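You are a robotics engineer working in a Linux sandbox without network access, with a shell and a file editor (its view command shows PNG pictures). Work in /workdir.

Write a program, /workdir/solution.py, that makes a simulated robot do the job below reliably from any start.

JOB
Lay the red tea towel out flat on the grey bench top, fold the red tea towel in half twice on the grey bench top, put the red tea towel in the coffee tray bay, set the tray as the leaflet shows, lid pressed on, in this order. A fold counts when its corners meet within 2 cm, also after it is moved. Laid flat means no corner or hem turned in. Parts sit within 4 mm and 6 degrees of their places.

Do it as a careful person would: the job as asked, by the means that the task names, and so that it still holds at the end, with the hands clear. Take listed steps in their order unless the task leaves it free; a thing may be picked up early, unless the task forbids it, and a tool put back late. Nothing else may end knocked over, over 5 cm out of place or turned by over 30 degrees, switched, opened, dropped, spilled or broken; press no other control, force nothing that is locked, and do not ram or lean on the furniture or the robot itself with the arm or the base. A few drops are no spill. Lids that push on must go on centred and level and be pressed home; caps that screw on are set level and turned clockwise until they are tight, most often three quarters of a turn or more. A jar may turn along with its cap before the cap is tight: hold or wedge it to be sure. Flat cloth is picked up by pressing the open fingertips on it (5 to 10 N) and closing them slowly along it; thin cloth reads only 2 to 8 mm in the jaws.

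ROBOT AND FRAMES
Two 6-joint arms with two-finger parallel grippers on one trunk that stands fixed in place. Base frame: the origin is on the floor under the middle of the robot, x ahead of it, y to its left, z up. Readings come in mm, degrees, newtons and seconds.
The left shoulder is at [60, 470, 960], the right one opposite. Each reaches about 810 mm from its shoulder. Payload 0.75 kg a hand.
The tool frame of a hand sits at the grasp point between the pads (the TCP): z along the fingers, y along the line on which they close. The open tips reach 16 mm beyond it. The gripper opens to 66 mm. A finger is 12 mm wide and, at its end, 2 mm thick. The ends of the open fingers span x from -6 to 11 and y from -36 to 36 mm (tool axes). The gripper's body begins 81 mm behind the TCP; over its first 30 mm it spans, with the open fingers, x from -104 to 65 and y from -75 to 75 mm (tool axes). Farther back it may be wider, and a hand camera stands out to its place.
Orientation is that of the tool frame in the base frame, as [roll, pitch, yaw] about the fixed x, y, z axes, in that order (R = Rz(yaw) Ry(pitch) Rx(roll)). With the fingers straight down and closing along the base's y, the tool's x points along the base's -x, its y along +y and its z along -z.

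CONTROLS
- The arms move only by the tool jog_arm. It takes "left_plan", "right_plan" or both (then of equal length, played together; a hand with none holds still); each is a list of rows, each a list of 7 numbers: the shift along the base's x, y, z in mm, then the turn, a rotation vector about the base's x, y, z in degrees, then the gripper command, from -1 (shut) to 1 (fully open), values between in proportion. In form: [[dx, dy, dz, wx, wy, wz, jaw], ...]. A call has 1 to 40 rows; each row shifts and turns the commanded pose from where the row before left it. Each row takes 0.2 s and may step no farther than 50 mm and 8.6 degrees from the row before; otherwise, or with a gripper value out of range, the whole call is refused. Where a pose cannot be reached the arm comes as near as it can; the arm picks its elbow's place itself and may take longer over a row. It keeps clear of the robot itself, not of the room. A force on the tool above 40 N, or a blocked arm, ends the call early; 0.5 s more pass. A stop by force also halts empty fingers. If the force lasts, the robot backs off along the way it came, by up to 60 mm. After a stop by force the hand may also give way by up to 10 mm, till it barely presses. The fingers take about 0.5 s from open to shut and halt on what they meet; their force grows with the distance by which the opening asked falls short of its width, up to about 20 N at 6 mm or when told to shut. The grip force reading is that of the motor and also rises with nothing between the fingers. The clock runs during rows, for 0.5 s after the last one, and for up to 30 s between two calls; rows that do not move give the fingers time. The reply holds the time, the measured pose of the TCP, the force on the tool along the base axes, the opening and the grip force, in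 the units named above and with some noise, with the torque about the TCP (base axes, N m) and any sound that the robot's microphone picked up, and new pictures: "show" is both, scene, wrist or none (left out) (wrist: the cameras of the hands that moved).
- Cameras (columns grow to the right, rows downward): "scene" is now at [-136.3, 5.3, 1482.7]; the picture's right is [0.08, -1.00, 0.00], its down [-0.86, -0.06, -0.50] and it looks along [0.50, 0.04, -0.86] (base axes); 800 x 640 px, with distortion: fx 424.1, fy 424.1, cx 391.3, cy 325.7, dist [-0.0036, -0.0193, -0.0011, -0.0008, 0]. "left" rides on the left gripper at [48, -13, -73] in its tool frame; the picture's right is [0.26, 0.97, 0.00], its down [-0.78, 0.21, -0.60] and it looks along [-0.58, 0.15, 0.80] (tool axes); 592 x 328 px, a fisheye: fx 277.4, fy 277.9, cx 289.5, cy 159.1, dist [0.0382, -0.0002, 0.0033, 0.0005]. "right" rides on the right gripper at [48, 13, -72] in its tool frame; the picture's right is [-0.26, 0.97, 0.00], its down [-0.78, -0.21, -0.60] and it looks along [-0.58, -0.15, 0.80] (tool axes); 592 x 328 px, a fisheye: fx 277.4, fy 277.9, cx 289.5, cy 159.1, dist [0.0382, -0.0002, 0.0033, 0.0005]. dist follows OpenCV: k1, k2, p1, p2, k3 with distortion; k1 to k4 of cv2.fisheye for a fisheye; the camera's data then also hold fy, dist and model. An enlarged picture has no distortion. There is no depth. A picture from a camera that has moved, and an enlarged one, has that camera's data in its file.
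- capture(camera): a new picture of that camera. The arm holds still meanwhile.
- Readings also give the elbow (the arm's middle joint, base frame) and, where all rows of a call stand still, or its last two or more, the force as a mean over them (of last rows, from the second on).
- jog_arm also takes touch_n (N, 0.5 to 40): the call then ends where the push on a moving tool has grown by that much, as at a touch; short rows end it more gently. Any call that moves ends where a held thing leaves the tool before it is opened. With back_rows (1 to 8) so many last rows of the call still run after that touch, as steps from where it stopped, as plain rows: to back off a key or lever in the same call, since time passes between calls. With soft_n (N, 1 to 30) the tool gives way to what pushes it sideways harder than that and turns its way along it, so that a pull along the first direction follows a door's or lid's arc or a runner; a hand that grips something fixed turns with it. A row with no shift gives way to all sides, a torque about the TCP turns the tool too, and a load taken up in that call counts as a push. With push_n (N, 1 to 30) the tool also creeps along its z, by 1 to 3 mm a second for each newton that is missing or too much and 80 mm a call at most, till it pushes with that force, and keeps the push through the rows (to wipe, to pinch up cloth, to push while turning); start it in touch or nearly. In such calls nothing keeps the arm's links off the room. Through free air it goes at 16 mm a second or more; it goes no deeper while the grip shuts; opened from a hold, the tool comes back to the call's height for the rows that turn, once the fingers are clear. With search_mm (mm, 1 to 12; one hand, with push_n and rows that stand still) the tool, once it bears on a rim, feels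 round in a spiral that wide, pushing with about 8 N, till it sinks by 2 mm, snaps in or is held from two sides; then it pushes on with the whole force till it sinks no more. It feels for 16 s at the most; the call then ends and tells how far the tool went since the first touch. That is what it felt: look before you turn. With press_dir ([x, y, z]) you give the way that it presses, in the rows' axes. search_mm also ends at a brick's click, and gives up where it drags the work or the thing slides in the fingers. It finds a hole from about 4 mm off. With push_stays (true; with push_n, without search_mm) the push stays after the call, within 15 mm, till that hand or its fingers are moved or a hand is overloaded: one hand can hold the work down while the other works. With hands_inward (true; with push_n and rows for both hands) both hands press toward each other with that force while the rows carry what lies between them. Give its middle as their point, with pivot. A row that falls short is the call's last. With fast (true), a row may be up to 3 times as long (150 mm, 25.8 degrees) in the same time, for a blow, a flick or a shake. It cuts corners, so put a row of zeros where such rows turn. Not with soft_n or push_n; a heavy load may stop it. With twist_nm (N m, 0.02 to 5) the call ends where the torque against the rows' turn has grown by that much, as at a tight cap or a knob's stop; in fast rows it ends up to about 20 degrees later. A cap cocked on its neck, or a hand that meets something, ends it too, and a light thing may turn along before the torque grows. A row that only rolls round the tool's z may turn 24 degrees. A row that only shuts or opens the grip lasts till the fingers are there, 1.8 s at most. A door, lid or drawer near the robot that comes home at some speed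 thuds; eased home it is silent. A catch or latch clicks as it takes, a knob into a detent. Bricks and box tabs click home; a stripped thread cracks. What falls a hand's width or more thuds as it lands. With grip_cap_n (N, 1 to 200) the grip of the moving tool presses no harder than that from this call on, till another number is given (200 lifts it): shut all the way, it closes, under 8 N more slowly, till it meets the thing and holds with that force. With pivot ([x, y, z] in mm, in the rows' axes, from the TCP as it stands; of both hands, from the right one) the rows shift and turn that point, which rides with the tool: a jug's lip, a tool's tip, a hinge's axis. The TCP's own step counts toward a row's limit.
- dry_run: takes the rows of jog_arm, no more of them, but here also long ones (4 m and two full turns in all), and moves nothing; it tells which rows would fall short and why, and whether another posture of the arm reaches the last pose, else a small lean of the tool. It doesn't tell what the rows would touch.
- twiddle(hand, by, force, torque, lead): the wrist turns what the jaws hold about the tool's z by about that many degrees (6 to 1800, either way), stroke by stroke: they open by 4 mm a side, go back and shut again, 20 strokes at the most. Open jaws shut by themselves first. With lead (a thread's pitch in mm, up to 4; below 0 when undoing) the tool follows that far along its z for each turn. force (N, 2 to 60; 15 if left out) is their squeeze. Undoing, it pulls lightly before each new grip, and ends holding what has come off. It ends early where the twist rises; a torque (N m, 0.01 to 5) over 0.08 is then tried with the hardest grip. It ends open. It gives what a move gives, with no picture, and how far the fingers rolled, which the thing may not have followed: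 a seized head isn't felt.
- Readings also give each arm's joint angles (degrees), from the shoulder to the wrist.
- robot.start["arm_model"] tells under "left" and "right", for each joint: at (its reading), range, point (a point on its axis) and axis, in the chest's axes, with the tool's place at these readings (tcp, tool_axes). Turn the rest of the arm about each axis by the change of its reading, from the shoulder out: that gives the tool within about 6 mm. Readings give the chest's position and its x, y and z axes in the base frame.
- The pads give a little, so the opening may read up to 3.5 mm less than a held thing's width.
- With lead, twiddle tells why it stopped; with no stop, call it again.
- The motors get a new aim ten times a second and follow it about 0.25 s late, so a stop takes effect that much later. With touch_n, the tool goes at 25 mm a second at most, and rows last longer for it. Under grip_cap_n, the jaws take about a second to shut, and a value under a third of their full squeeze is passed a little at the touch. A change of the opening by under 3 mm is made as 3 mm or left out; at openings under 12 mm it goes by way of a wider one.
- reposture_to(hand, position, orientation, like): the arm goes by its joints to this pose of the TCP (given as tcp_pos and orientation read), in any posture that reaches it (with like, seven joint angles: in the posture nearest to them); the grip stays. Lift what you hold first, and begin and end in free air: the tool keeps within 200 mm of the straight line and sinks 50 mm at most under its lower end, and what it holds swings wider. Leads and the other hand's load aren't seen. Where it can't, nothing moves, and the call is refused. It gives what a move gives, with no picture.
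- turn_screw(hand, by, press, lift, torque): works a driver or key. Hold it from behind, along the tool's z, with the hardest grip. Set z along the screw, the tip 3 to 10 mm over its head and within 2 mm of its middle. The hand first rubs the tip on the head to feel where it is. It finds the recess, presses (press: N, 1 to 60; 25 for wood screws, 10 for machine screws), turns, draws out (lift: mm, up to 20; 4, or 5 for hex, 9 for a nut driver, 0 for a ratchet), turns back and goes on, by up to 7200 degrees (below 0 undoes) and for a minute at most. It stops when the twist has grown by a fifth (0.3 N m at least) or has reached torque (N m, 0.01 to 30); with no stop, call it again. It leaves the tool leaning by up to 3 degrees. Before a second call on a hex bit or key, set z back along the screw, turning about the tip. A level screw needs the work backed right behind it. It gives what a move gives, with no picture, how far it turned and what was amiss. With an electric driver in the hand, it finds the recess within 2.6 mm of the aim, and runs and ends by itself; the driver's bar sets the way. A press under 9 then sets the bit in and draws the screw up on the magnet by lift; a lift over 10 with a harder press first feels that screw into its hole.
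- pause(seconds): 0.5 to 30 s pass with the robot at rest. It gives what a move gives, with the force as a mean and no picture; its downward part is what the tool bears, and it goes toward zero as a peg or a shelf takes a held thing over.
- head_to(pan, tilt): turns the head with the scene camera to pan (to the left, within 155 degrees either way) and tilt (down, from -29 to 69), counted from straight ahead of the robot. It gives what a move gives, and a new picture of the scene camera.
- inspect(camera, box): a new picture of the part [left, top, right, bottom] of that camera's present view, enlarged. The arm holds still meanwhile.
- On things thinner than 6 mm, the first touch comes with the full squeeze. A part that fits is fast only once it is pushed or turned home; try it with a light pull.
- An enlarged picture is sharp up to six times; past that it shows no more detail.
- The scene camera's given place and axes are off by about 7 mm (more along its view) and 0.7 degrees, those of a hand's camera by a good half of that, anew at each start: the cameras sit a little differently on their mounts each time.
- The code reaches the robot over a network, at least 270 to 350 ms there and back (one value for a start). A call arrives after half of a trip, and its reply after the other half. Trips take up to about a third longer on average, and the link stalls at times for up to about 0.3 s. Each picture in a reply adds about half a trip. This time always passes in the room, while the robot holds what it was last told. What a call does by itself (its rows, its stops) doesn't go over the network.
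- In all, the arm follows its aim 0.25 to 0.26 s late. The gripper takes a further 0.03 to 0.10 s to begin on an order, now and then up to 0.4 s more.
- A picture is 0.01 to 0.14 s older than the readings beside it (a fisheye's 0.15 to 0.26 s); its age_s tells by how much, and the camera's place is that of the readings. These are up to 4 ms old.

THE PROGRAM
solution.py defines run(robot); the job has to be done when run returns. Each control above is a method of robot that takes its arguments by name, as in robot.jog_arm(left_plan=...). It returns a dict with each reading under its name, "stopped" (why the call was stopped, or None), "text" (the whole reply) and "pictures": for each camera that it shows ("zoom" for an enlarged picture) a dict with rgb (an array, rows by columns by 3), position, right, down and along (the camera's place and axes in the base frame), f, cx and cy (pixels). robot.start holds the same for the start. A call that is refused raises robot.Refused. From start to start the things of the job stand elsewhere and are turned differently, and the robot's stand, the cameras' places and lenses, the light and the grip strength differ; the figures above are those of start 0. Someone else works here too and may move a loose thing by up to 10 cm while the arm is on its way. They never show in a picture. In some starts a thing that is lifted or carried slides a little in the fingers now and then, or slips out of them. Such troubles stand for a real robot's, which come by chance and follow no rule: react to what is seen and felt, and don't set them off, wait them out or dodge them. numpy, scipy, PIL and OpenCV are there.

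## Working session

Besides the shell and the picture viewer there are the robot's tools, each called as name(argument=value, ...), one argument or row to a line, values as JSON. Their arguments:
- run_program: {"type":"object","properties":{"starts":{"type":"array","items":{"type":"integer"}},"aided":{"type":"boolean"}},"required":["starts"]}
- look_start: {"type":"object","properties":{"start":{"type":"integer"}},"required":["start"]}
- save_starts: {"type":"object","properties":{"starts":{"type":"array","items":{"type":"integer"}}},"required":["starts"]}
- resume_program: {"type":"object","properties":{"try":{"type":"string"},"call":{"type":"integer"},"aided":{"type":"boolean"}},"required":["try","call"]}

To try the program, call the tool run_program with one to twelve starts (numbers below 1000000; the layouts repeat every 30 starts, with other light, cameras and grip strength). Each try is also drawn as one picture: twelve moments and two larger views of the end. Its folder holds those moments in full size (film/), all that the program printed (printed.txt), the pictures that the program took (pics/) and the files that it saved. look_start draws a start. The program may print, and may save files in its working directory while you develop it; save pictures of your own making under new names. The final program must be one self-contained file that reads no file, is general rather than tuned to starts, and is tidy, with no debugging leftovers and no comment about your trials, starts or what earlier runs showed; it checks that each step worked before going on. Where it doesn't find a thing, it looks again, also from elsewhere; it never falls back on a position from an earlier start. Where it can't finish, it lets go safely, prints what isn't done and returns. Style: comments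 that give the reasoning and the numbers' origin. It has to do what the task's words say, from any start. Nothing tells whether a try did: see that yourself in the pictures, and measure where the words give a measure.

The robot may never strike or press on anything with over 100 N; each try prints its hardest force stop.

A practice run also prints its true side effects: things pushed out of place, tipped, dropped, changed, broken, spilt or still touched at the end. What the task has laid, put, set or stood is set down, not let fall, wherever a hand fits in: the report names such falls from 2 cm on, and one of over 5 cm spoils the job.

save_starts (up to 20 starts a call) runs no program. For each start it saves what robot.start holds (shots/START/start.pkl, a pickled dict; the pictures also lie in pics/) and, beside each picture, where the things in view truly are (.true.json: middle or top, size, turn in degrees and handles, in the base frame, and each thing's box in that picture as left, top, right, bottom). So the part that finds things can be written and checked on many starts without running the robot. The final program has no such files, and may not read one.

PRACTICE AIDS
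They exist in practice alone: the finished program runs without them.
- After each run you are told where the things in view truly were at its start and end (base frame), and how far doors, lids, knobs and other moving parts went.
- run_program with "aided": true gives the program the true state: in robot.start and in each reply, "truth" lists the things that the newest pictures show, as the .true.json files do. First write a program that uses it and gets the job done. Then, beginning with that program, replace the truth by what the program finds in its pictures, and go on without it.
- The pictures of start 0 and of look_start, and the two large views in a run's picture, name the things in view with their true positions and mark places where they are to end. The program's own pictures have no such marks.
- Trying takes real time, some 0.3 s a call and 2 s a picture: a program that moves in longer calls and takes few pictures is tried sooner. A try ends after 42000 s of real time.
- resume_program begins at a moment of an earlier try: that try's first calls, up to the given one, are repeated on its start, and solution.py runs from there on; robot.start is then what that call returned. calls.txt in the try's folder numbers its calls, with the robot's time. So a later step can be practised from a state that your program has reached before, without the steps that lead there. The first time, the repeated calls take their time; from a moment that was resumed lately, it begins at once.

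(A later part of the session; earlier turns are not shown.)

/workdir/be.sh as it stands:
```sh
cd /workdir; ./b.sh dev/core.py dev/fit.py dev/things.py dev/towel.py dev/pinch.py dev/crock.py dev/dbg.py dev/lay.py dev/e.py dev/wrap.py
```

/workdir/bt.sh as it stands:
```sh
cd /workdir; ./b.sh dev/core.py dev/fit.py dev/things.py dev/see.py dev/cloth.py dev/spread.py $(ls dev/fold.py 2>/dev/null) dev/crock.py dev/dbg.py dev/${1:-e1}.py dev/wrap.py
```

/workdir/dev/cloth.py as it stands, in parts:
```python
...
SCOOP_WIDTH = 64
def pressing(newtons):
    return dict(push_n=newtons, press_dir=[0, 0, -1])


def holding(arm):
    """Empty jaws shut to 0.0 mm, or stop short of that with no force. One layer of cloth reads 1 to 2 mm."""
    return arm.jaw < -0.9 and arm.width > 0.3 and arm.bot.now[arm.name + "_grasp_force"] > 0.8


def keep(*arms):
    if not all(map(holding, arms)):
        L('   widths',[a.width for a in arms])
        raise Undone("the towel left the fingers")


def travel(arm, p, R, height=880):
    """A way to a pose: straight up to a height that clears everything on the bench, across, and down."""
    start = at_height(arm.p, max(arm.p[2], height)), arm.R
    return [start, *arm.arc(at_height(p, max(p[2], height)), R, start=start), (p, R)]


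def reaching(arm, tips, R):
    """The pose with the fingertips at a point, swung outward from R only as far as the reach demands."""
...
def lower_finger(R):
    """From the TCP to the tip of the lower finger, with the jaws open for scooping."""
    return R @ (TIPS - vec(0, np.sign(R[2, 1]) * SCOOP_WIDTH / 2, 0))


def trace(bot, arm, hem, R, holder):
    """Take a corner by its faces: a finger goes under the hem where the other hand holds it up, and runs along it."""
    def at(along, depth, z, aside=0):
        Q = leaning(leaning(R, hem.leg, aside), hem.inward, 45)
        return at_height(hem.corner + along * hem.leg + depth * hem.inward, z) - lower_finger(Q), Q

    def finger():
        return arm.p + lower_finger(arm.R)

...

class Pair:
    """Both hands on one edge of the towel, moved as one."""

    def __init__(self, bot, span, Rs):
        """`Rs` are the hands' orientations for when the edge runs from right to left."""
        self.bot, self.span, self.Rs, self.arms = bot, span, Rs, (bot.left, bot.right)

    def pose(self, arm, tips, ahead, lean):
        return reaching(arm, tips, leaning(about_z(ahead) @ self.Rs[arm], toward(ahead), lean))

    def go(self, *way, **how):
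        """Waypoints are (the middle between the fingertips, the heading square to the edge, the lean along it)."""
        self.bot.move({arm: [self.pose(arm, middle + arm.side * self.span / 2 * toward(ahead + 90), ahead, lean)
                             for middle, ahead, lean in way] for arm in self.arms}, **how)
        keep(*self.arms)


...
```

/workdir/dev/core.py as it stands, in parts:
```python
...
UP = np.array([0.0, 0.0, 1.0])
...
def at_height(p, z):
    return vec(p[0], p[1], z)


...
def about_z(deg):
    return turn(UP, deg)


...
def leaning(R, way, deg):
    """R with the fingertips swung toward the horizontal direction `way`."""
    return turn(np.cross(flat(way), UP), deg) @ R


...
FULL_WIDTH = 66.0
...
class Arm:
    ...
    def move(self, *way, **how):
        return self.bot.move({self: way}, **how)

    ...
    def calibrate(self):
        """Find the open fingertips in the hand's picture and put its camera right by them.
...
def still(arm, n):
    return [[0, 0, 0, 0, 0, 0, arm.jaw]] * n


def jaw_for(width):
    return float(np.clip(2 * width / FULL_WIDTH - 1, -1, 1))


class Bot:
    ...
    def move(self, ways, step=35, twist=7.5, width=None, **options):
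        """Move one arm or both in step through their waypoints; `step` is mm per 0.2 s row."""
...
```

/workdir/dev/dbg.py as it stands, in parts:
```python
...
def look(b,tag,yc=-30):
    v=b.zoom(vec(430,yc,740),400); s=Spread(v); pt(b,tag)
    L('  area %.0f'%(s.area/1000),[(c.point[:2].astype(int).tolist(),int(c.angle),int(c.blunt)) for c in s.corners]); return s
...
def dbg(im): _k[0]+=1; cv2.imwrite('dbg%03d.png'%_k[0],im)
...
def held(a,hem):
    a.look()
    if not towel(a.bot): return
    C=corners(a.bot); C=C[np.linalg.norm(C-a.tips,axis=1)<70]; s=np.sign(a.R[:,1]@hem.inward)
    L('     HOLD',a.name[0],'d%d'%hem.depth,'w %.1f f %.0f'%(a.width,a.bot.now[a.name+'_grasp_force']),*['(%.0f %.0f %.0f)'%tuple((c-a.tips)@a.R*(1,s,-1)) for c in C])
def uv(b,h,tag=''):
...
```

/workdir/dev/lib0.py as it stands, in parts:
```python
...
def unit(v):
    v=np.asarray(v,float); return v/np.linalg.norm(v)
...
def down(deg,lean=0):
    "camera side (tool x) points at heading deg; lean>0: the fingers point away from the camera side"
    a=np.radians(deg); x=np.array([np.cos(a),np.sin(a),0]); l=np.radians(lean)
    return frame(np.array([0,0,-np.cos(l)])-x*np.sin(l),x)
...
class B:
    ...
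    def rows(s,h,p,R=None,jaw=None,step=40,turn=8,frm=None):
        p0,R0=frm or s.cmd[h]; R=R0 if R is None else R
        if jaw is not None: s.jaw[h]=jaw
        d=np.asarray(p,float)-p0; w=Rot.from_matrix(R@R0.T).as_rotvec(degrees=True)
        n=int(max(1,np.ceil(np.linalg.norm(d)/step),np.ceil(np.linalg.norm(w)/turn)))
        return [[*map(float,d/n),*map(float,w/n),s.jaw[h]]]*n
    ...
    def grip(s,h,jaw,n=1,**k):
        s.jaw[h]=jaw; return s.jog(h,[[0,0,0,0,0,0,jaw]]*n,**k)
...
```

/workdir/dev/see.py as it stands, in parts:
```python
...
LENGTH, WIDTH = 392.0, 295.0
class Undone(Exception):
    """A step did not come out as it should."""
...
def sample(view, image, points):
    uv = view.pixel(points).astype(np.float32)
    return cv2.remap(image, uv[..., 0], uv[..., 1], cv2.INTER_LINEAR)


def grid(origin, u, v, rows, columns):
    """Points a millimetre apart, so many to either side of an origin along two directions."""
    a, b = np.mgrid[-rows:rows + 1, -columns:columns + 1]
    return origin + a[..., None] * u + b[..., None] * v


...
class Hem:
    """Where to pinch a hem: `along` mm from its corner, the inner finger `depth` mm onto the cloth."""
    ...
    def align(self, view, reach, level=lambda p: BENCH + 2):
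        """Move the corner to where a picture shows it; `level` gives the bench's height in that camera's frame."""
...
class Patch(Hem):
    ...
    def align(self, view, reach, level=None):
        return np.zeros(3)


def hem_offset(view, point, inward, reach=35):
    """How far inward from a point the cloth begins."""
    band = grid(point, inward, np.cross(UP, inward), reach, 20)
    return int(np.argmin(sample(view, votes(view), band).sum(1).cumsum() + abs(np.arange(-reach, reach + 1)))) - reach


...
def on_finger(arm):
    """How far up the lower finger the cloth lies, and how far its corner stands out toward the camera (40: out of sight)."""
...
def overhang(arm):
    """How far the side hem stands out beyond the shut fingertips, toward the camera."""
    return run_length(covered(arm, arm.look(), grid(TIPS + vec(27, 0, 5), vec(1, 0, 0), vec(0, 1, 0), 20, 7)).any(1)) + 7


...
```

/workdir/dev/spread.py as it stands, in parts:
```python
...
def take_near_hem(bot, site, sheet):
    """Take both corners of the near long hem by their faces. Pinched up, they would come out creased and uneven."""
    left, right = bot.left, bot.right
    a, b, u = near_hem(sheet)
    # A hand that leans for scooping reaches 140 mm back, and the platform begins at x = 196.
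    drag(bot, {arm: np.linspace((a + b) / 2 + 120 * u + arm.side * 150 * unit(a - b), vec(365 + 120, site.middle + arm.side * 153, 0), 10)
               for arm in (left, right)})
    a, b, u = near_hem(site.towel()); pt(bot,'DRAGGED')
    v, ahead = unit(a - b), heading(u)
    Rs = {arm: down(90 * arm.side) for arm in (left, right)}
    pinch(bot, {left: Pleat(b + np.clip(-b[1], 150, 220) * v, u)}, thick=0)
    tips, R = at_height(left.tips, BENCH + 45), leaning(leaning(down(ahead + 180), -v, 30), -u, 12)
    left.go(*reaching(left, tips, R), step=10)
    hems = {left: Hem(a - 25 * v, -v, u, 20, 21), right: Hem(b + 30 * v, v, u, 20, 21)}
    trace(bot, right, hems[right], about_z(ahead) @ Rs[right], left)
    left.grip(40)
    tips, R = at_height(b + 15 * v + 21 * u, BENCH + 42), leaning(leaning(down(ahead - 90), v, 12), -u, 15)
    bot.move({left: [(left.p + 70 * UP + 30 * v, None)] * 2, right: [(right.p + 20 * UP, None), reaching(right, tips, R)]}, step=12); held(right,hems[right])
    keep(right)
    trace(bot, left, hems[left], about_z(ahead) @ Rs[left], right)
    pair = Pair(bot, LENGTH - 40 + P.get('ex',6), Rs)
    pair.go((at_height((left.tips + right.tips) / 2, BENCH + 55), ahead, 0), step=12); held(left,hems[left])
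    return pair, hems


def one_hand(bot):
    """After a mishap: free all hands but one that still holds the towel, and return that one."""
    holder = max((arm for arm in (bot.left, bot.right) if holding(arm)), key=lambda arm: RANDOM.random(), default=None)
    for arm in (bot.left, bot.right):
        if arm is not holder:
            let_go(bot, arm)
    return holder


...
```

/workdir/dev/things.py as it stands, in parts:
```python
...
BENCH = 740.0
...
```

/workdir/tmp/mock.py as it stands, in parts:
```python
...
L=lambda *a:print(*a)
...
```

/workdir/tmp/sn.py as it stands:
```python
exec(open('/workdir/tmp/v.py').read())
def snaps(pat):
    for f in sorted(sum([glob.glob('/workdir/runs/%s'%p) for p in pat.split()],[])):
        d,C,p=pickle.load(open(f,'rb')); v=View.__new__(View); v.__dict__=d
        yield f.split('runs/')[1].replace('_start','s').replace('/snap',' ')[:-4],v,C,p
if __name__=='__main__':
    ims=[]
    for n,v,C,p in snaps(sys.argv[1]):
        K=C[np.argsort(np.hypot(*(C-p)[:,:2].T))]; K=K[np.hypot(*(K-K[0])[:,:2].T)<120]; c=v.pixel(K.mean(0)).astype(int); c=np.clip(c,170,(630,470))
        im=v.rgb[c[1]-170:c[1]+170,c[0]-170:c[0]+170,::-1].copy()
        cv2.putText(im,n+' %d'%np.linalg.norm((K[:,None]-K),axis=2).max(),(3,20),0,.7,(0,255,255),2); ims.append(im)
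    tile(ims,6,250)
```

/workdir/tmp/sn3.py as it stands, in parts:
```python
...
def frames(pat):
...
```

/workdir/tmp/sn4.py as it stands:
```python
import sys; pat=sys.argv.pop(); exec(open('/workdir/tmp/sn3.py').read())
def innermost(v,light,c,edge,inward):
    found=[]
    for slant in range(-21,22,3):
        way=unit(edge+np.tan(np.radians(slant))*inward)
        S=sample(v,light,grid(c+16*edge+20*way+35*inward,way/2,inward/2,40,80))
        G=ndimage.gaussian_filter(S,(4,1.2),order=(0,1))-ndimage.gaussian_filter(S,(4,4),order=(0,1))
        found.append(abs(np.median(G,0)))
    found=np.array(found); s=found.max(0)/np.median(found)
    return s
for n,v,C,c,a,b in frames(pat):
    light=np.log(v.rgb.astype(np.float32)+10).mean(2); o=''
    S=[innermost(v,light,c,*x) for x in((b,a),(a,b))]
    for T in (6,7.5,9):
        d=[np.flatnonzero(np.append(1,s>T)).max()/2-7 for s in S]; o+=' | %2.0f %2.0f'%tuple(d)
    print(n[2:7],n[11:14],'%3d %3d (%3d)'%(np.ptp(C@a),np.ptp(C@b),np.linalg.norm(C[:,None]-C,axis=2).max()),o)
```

```bash
cd /workdir
python3 - <<'E'
s=open('dev/cloth.py').read()
a=s.index('def trace('); b=s.index('class Pair')
s=s[:a]+'''def lower_tip(arm):
    return arm.p + lower_finger(arm.R)


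def shut_on_lower(arm):
    """Shut the jaws while the hand follows, so that the lower finger keeps its place under the cloth."""
    widths, lower = np.append(np.linspace(SCOOP_WIDTH, 12, 6), [0, 0, 0]), unit(lower_tip(arm) - arm.tips)
    arm.rows([[*(less / 2 * lower), 0, 0, 0, jaw_for(width)] for less, width in zip(-np.diff(widths), widths[1:])] + [[0] * 6 + [-1]] * 2)


def try_trace(arm, hem, R, holder):
    def at(along, depth, z, aside=0):
        Q = leaning(leaning(R, hem.leg, aside), hem.inward, 45)
        return at_height(hem.corner + along * hem.leg + depth * hem.inward, z) - lower_finger(Q), Q
    arm.move(*travel(arm, *at(5, -48, BENCH + 42)), width=FULL_WIDTH, step=45)
    arm.calibrate()
    f = hem.align(arm.look(), 45)
    # Beside the holder the hand also leans away from it, and the finger feels for the bench before it goes under.
    entry = (holder.tips - hem.corner) @ hem.leg - 48
    arm.move(at(entry - 45, -26, BENCH + 36, 28), at(entry - 45, -24, BENCH + 18, 28), width=SCOOP_WIDTH, step=28)
    arm.rows(still(arm, 8), **pressing(3))
    floor = lower_tip(arm)[2]
    off = hem_offset(arm.look(), at_height(hem.corner + (entry - 60) * hem.leg, floor), hem.inward)
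    arm.move(at(entry - 40, off - 22, floor + 12, 28), at(entry, off - 22, floor + 4, 28), step=9)
    arm.go(*at(entry, off + 27, floor + 2, 28), step=7, **pressing(2))
    arm.look(); o = '' #D
    along, depth = min(62, entry - 25), 24 + off * min(1, 62 / max(entry - 60, 1))
    arm.move(at(entry - 12, off + 28, floor + 7, 28), at(max(along, entry - 70), (off + 28 + depth) / 2, floor + 8), step=8)
    # The last stretch goes by sight, until the hem lies 20 mm up the finger and the corner 25 mm beside it.
    for _ in range(10):
        arm.go(*at(along, depth, floor + 7), step=8)
        hem.depth, hem.along = on_finger(arm)
        o += ' %d,%d' % (hem.along, hem.depth) #D
        if hem.along < 30 and (abs(hem.depth - 20) < 6 or hem.depth < 6):
            break
        along, depth = along - np.clip(hem.along - 25, -8, 13), depth + np.clip(20 - hem.depth, -10, 7)
    L(_n[0], '   trace', arm.name[0], f[:2], 'floor %.0f entry %.0f off %.0f end %.0f %.0f:' % (floor, entry, off, along, depth), o) #D
    if hem.along < 38 and hem.depth > 11:
        shut_on_lower(arm)
    return holding(arm)


def trace(arm, hem, R, holder):
    """Take a corner by its faces: a finger goes under the hem where the other hand holds it up, and runs along it."""
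    for _ in range(3):
        if try_trace(arm, hem, R, holder):
            return
        arm.grip(SCOOP_WIDTH)
        arm.go(arm.p - 45 * arm.R[:, 2], step=12)
        keep(holder)
    raise Undone("a corner could not be scooped up")


'''+s[b:]
open('dev/cloth.py','w').write(s)

s=open('dev/spread.py').read()
a=s.index('    hems = {left: Hem(a - 25'); b=s.index('def one_hand')
s=s[:a]+'''    hems = {left: Hem(a - 25 * v, -v, u), right: Hem(b + 30 * v, v, u)}
    trace(right, hems[right], about_z(ahead) @ Rs[right], left)
    left.grip(40)
    tips, R = at_height(b + 20 * v + 21 * u, BENCH + 42), leaning(leaning(down(ahead - 90), v, 12), -u, 15)
    bot.move({left: [(left.p + 70 * UP + 30 * v, None)] * 2, right: [(right.p + 20 * UP, None), reaching(right, tips, R)]}, step=12)
    keep(right)
    trace(left, hems[left], about_z(ahead) @ Rs[left], right)
    pair = Pair(bot, LENGTH - 55, Rs)
    pair.go((at_height((left.tips + right.tips) / 2, BENCH + 55), ahead, 0), step=12)
    for arm, hem in hems.items():
        hem.along = overhang(arm) - 4
        held(arm, hem) #D
    pair.span = LENGTH - hems[left].along - hems[right].along
    return pair, hems


'''+s[b:]
open('dev/spread.py','w').write(s)
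s=open('dev/dbg.py').read()
s=s.replace("'d%d'%hem.depth,","'a%d d%d'%(hem.along,hem.depth),")
open('dev/dbg.py','w').write(s)
E
cat tmp/k.py; sed -n 1,60p tmp/mock.py
```

```text
exec(open('/workdir/tmp/mock.py').read())
for y in (50,-150):
    m,b,s=make(445,y); sheet=s.towel(); m.rect=(vec(365+147,s.middle,0),0,295,392)
    pair,h=take_near_hem(b,s,sheet); print('t',m.t); lay_sheet(b,s,pair)
import json,sys,os
os.makedirs('/tmp/mock',exist_ok=True); src=open('/workdir/solution.py').read(); os.chdir('/tmp/mock'); exec(compile(src,'/workdir/solution.py','exec'))
L=lambda *a:print(*a)
class Mock:
    class Refused(Exception): pass
    def __init__(s):
        s.p={'left':vec(300,680,1040),'right':vec(300,-680,1040)}; s.R={a:down(180) for a in s.p}; s.w={a:66. for a in s.p}; s.t=0
        s.rect=(vec(437,0,0),0,295,392); s.scene=json.load(open('/workdir/runs/163_start57/pics/'+sorted([f for f in os.listdir('/workdir/runs/163_start57/pics') if f.endswith('scene.json')])[5])); s.start=s.rep(); s.start['pictures']={'scene':s.pic('scene')}
    def rep(s):
        r=dict(clock=s.t,stopped=None,text='',pictures={})
        for a in s.p: r.update({a+'_tcp_pos':s.p[a]-vec(0,0,6),a+'_orientation':Rotation.from_matrix(s.R[a]).as_euler('xyz',degrees=True),a+'_gripper_width':max(s.w[a],1.6),a+'_grasp_force':20,a+'_ft_force':[0,0,0],a+'_torque':[0,0,0],a+'_joint angles':[0,0,0,0,0,50,0]})
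        return r
    def pic(s,c,box=None):
        if c=='scene': j=dict(s.scene)
        else:
            k=1 if c=='left' else -1; R=s.R[c]; j=dict(position=s.p[c]-vec(0,0,6)+R@vec(48,-13*k,-73),right=R@vec(.26*k,.97,0),down=R@vec(-.78,.21*k,-.6),along=R@vec(-.58,.15*k,.8),f=277.4,cx=289.5,cy=159.1,dist=[.038,0,0,0],model='fisheye')
        h,w=(640,800) if c=='scene' else (328,592)
        if box: z=800/(box[2]-box[0]); j.update(f=j['f']*z,fy=j['f']*z,cx=(j['cx']-box[0])*z,cy=(j['cy']-box[1])*z,dist=[0]*5)
        j['rgb']=np.full((h,w,3),170,np.uint8); P_=View(j).on_level(np.stack(np.meshgrid(np.arange(w),np.arange(h)),-1),741)
        m,hd,a,b=s.rect; q=abs((P_-m)@about_z(hd)); j['rgb'][(q[...,0]<a/2)&(q[...,1]<b/2)]=(190,60,55); j['rgb']+=np.random.randint(0,5,j['rgb'].shape).astype(np.uint8); return j
    def jog_arm(s,left_plan=None,right_plan=None,**k):
        for a,pl in (('left',left_plan),('right',right_plan)):
            if pl is None: continue
            assert 0<len(pl)<=40 and (left_plan is None or right_plan is None or len(left_plan)==len(right_plan)); bad=None
            for r in (pl[:11] if 'twist_nm' in k else pl):
                assert np.linalg.norm(r[:3])<=50 and np.linalg.norm(r[3:6])<=8.6 and abs(r[6])<=1,r
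                s.p[a]=s.p[a]+r[:3]; s.R[a]=Rotation.from_rotvec(r[3:6],degrees=True).as_matrix()@s.R[a]; s.w[a]=(r[6]+1)*33
                A=getattr(s.bot,a); q=A.joints(s.p[a],s.R[a])
                if q[1]>70 or abs(q[3])>172 or not 4<q[4]<126 or abs(q[5])>175: bad=q.round()
                body=s.p[a]+np.array([[x,y,z] for x,y in ((-104,0),(65,0),(0,75),(0,-75)) for z in (-81,-111)])@s.R[a].T
                if ((body[:,0]<205)&(body[:,2]<840)).any() or body[:,2].min()<750: bad='body',body.min(0).round()
            if bad is not None: print('   LIMIT',_n[0]+1,a,bad,s.p[a].round())
            if 'push_n' in k: s.p[a][2]+=746-min((s.p[a]+s.R[a]@vec(4,y*s.w[a]/2,16))[2] for y in (1,-1))
        s.t+=.2*len(left_plan or right_plan)+.9; return s.rep()
    def capture(s,camera): s.t+=.6; r=s.rep(); r['pictures'][camera]=s.pic(camera); return r
    def head_to(s,**k): return s.capture('scene')
    def inspect(s,camera,box): s.t+=.6; r=s.rep(); r['pictures']['zoom']=s.pic(camera,box); return r
    def pause(s,seconds): s.t+=seconds; return s.rep()
def make(x=445,y=-50):
    m=Mock(); b=m.bot=Bot(m); s=Site.__new__(Site); s.bot=b; s.home=vec(x,y,0); s.leaflet=vec(x+225,y-85,0); s.tray=vec(x,y+540,0); s.edge=x-222; s.near=max(s.edge+25,290); s.aside=y+545; s.middle=float(np.clip(0,y+72,y+134)); m.rect=(vec(s.near+147,s.middle,0),0,295,392)
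    return m,b,s
```

```bash
cd /workdir; cat > tmp/sn4.py <<'E'
import sys; pat=sys.argv.pop(); exec(open('/workdir/tmp/sn3.py').read())
def innermost(v,light,c,edge,inward):
    found=[]
    for slant in np.linspace(-.4,.4,21):
        way=unit(edge+slant*inward)
        S=sample(v,light,grid(c+14*edge+22*way+35*inward,way/2,inward/2,44,80))
        G=ndimage.gaussian_filter(S,(5,1.2),order=(0,1))[::4]; G=G-ndimage.median_filter(G,(1,21))
        found.append(abs(np.median(G,0)))
    found=np.array(found); s=found.max(0)/np.median(found)
    return s
for n,v,C,c,a,b in frames(pat):
    light=np.log(v.rgb.astype(np.float32)+10).mean(2); o=''
    S=[innermost(v,light,c,*x) for x in((b,a),(a,b))]
    for T in (6,7.5,9):
        d=[np.flatnonzero(np.append(1,(s>T)&(s==ndimage.maximum_filter1d(s,11)))).max()/2-5.5 for s in S]; o+=' | %2.0f %2.0f'%tuple(d)
    print(n[2:7],n[11:14],'%3d %3d (%3d)'%(np.ptp(C@a),np.ptp(C@b),np.linalg.norm(C[:,None]-C,axis=2).max()),o)
E
python3 tmp/sn4.py "163_*/snap*packet.pkl 163_*/snap*shoved.pkl 163_*/snap*bay.pkl 16[35]_*/snap*strip.pkl" | sort -k2,2 -s | pr -2 -t -w 110
```

```text
3s35  bay   9  24 ( 25)	 | 19 26 | 19 26 |  2 26       3s35  str   2   6 (  6)	| 62 26 | 29  2 |  2  2
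3s36  bay  35  24 ( 44)	 | 44 15 | 27 15 | 27 15       3s36  str  34  25 ( 43)	| 75 69 | 60 69 | 26 56
3s37  bay  12  15 ( 23)	 | 18 18 | 18 18 | 18 18       3s36  str  11   2 ( 11)	| 26 64 | -1 64 | -1  0
3s50  bay  50  67 ( 84)	 | 41 18 | 12 18 | 12 18       3s37  str  12  16 ( 20)	| 36 27 | -0  0 | -0  0
3s51  bay  18  14 ( 20)	 | 20 24 | 20  9 | 20  9       3s37  str  10   1 ( 11)	| 31 62 | 10  0 | 10  0
3s53  bay  26	7 ( 27)	 | 29 25 | 23  9 | 23  9       3s49  str  13   6 ( 18)	| 46 17 |  0  0 |  0  0
3s54  bay  14	9 ( 15)	 | 75 21 | 55 12 | 55 12       3s49  str   4   0 (  5)	| 71 34 |  0  3 |  0  3
3s55  bay   4  11 ( 13)	 | 10 12 |  0 12 |  0 12       3s50  str   2  31 ( 32)	| 25 62 |  0 62 |  0 62
3s56  bay  70  57 ( 91)	 | 22 68 | 22  4 | 22  4       3s50  str  12  70 ( 71)	| 72 75 | 29 75 |  1 75
3s57  bay  62 113 (130)	 | 12 75 | 12 39 | 12 39       3s51  str  15  35 ( 42)	| 71 72 | 56 72 | 56 72
3s35  pac  10  10 ( 14)	 | 72 56 |  2 16 |  2  9       3s51  str   2  40 ( 51)	| 68 74 | 68 57 | 36 24
3s36  pac  37  24 ( 44)	 | 43 75 | 20 75 | 20 26       3s51  str  17   7 ( 22)	| 66 56 | 12 36 |  1 -1
3s37  pac  13  16 ( 20)	 | 72 24 |  0 10 |  0 10       3s51  str   1  10 ( 14)	| 62 74 | 45 65 | 45  6
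3s49  pac  24  25 ( 29)	 | 75 72 | 54 26 | 18 26       3s53  str   3   8 (  8)	| 21 34 |  6 12 |  6 12
3s50  pac  44  68 ( 81)	 | 75 75 | 75 56 | 12 56       3s53  str   3   3 (  5)	| -2  0 | -2  0 | -2  0
3s51  pac 173 127 (215)	 | 62 75 |  2 75 |  2 75       3s54  str   1   6 (  7)	| 68 30 | 68  0 |  0  0
3s51  pac  25  12 ( 26)	 | 54 46 | 14  2 | 14  2       3s54  str   4   0 (  4)	| 11 33 |  0  4 |  0  4
3s53  pac  13	9 ( 13)	 | 75 62 | 75 40 | 71 20       3s55  str   5   3 (  6)	| 72 57 | 66  3 |  0  3
3s54  pac  61  10 ( 70)	 | 74 72 | 74 69 | 74 63       3s55  str   2   0 (  2)	| 72 67 | 72 67 |  1  1
3s55  pac   7	9 ( 13)	 | 66  2 | 30  2 |  0  2       3s56  str   6   1 (  6)	|  2 14 |  2 14 |  2 -0
3s56  pac 142  85 (170)	 | 52 75 |  2 75 |  2 75       3s56  str   5  21 ( 22)	| 16 22 | 16  4 |  6  4
3s57  pac  52 102 (114)	 | 75 75 | 75 75 | 11 75       3s57  str   1  47 ( 47)	| 68 64 | -1 64 | -1 48
3s35  sho  10  10 ( 13)	 | 59 20 |  4 20 |  4 20       3s57  str   3  56 ( 57)	|  0 55 |  0 55 |  0 55
3s36  sho  36  24 ( 43)	 | 59 75 | 20 75 | 20 75       5s36  str  11   3 ( 12)	| 62 67 |  0 -0 |  0 -0
3s37  sho  13  15 ( 19)	 |  2 19 |  2 19 |  2 19       5s36  str   4   1 (  5)	| 26 62 |  2 -2 |  2 -2
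3s49  sho  24  23 ( 29)	 | 56 33 | 19 33 | 14 33       5s37  str  25   4 ( 25)	| 63 69 |  0 25 |  0  7
3s50  sho  45  67 ( 80)	 | 16 18 | 16 18 |  9 18       5s37  str  23  30 ( 38)	| 20 66 | 20 31 | 20 -1
3s51  sho 162 143 (216)	 | 42 75 | 10 75 | 10 14       5s50  str   3   2 (  4)	| 72  0 |  2  0 |  2  0
3s51  sho  23  12 ( 25)	 | 18 18 | 18 18 | 18 18       5s50  str   3   5 (  7)	|  0 14 |  0  2 |  0  2
3s53  sho  17	9 ( 18)	 | 21 44 | 14  9 | 14  9       5s55  str   9  76 ( 77)	| 12 74 |  1 74 |  1 74
3s54  sho  62	9 ( 71)	 | 75 24 | 75 12 | 75 12       5s55  str   3  44 ( 45)	| 69 48 | 69 48 | 69 35
3s55  sho   6	9 ( 11)	 | 69 15 |  0 15 |  0 15       5s56  str  35  30 ( 48)	| 58 66 | 38 44 |  0 16
3s56  sho 149  97 (179)	 | 11 16 |  2 16 |  2 16       5s56  str  60  65 ( 88)	| 56 70 | 20 -1 | 15 -1
3s57  sho  56 101 (116)	 | 42 67 | 42 47 |  6 32       5s57  str  28  24 ( 37)	| 69 48 | -1 44 | -1 -4
3s35  str   3  10 ( 16)	 | 67 71 |  0 71 |  0  2       5s57  str  15   5 ( 17)	| 27 50 | 12  4 | 12  4
```

```bash
cd /workdir; cat > tmp/sn4.py <<'E'
import sys; pat=sys.argv.pop(); exec(open('/workdir/tmp/sn3.py').read())
def innermost(v,light,c,edge,inward):
    found=[]
    for slant in np.linspace(-.4,.4,21):
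        way=unit(edge+slant*inward)
        S=sample(v,light,grid(c+14*edge+22*way+35*inward,way/2,inward/2,44,80))
        G=ndimage.gaussian_filter(S,(4,1.1),order=(0,1))-ndimage.gaussian_filter(S,(4,2.5),order=(0,1))
        found.append(abs(np.median(G,0)))
    found=np.array(found); s=found.max(0)/np.median(found[:,60:])
    return s
for n,v,C,c,a,b in frames(pat):
    light=np.log(v.rgb[...,0].astype(np.float32)+10); o=''
    S=[innermost(v,light,c,*x) for x in((b,a),(a,b))]
    for s in S:
        k=np.flatnonzero((s>5)&(s==ndimage.maximum_filter1d(s,9))&(s>.25*ndimage.maximum_filter1d(s,21)))
        o+=' |'+''.join(' %d:%d'%(i/2-5,s[i]) for i in k[-3:])
    print(n[2:7],n[11:14],'%2d %2d'%(np.ptp(C@a),np.ptp(C@b)),o)
E
python3 tmp/sn4.py "163_*/snap*packet.pkl 163_start[35][357]/snap*shoved.pkl 163_*/snap*bay.pkl 16[35]_*/snap*strip.pkl" | sort -k2,2 -s
```

```text
3s35  bay  9 24  | 2:66 12:10 31:5 | -1:91 4:53 28:87
3s36  bay 35 24  | 8:14 28:25 43:5 | 11:43 46:5 74:5
3s37  bay 12 15  | 18:19 25:5 71:5 | 9:483 17:209 32:5
3s50  bay 50 67  | 0:118 74:6 | 0:132 4:127 19:138
3s51  bay 18 14  | 23:19 43:5 74:6 | 22:5 29:6 42:5
3s53  bay 26  7  | 30:5 56:5 74:5 | 20:8 31:5 34:5
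3s54  bay 14  9  | 15:8 55:5 74:6 | 11:245 43:5 61:5
3s55  bay  4 11  | 0:95 11:8 14:5 | -4:294 12:202 59:5
3s56  bay 70 57  | 55:5 67:5 74:5 | 59:5 63:5 68:5
3s57  bay 62 113  | -1:5 7:34 74:5 | 1:226 39:100 74:6
3s35  pac 10 10  | 31:5 33:5 58:6 | 29:5 33:5 39:5
3s36  pac 37 24  | 32:5 44:5 58:5 | 17:67 25:8 46:5
3s37  pac 13 16  | 14:5 18:5 27:5 | 10:44 18:5 74:5
3s49  pac 24 25  | 19:13 23:5 48:5 | 26:17 60:5 71:5
3s50  pac 44 68  | 14:6 28:5 57:5 | 9:11 13:7 49:6
3s51  pac 173 127  | 2:101 37:6 74:5 | 48:5 54:5 60:5
3s51  pac 25 12  | 14:64 37:5 40:5 | 2:56 37:6 41:5
3s53  pac 13  9  | 11:10 53:5 74:7 | 19:5 36:5 48:6
3s54  pac 61 10  | 49:100 51:86 74:5 | 15:121 24:6
3s55  pac  7  9  | 0:69 | 1:71 6:26 52:5
3s56  pac 142 85  | 2:69 42:5 | 62:5 68:8 74:6
3s57  pac 52 102  | 9:13 12:8 15:6 | 61:5 64:5 74:5
3s35  sho 10 10  | 3:28 11:5 52:5 | -1:83 11:34 22:100
3s37  sho 13 15  | 24:5 31:5 74:5 | 19:175 41:5 48:5
3s53  sho 17  9  | 12:26 50:5 74:5 | 9:127 30:5 43:6
3s55  sho  6  9  | 0:66 11:5 29:6 | 15:191 59:5 62:5
3s57  sho 56 101  | 38:5 40:5 65:5 | 4:189 22:29 32:141
3s35  str  3 10  | 16:5 35:5 68:5 | 2:70 70:6
3s35  str  2  6  | 4:73 28:6 | 1:58
3s36  str 34 25  | 23:13 26:18 31:5 | 36:5 54:5 56:5
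3s36  str 11  2  | 0:33 22:5 | 20:5 32:5 36:5
3s37  str 12 16  | -4:126 0:260 58:5 | -1:66 10:5 26:5
3s37  str 10  1  | -4:6 2:47 10:41 | 1:72 60:5
3s49  str 13  6  | -1:19 1:19 16:5 | 14:5 23:5 64:5
3s49  str  4  0  | 7:5 11:5 26:5 | 27:5 32:5 41:5
3s50  str  2 31  | -1:29 9:5 24:5 | 35:132 39:167 62:5
3s50  str 12 70  | 19:5 25:5 49:6 | 66:18 71:16 74:6
3s51  str 15 35  | 31:5 56:6 73:5 | 40:6 45:7 48:6
3s51  str  2 40  | 38:6 42:6 67:5 | 27:103 39:5 74:5
3s51  str 17  7  | 12:6 38:5 44:5 | 17:6 23:6 36:5
3s51  str  1 10  | 17:23 33:5 45:9 | 34:5 51:5 66:5
3s53  str  3  8  | 6:42 29:5 74:6 | 3:86 11:5 71:5
3s53  str  3  3  | -4:31 | 0:137 24:6 66:5
3s54  str  1  6  | 59:5 71:5 74:5 | 0:110 23:5 31:5
3s54  str  4  0  | 42:5 46:5 74:5 | -1:64 3:34 33:5
3s55  str  5  3  | 62:5 67:5 74:6 | 36:5 58:5 70:5
3s55  str  2  0  | 55:6 69:5 72:6 | 1:77 54:6 64:5
3s56  str  6  1  | 2:24 25:5 63:5 | 1:69 26:5
3s56  str  5 21  | 32:5 50:5 53:5 | 25:5 59:5 64:5
3s57  str  1 47  | 5:11 17:5 23:5 | 46:79 58:6 60:6
3s57  str  3 56  | 0:65 59:5 63:5 | 3:62 20:30 53:121
5s36  str 11  3  | -4:30 0:70 | 67:5 71:5 74:6
5s36  str  4  1  | 26:5 33:5 48:6 | 19:5 72:5 74:6
5s37  str 25  4  | 22:5 60:5 74:6 | 33:5 46:5 69:5
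5s37  str 23 30  | -2:13 2:17 19:34 | 19:5 28:6 67:5
5s50  str  3  2  | 0:41 17:5 69:5 | 0:89 23:5 30:5
5s50  str  3  5  | 43:5 46:5 74:5 | 1:90 25:6 39:5
5s55  str  9 76  | 1:68 | 60:5 65:6 74:209
5s55  str  3 44  | 1:19 21:5 63:5 | 12:21 25:158 37:34
5s56  str 35 30  | 36:5 45:5 59:5 | 29:5 44:5 74:5
5s56  str 60 65  | 15:42 | 61:5 72:5 74:5
5s57  str 28 24  | 0:27 21:5 58:5 | 1:8 23:10 26:7
5s57  str 15  5  | 23:6 29:5 36:5 | 4:51 28:5 50:5
```

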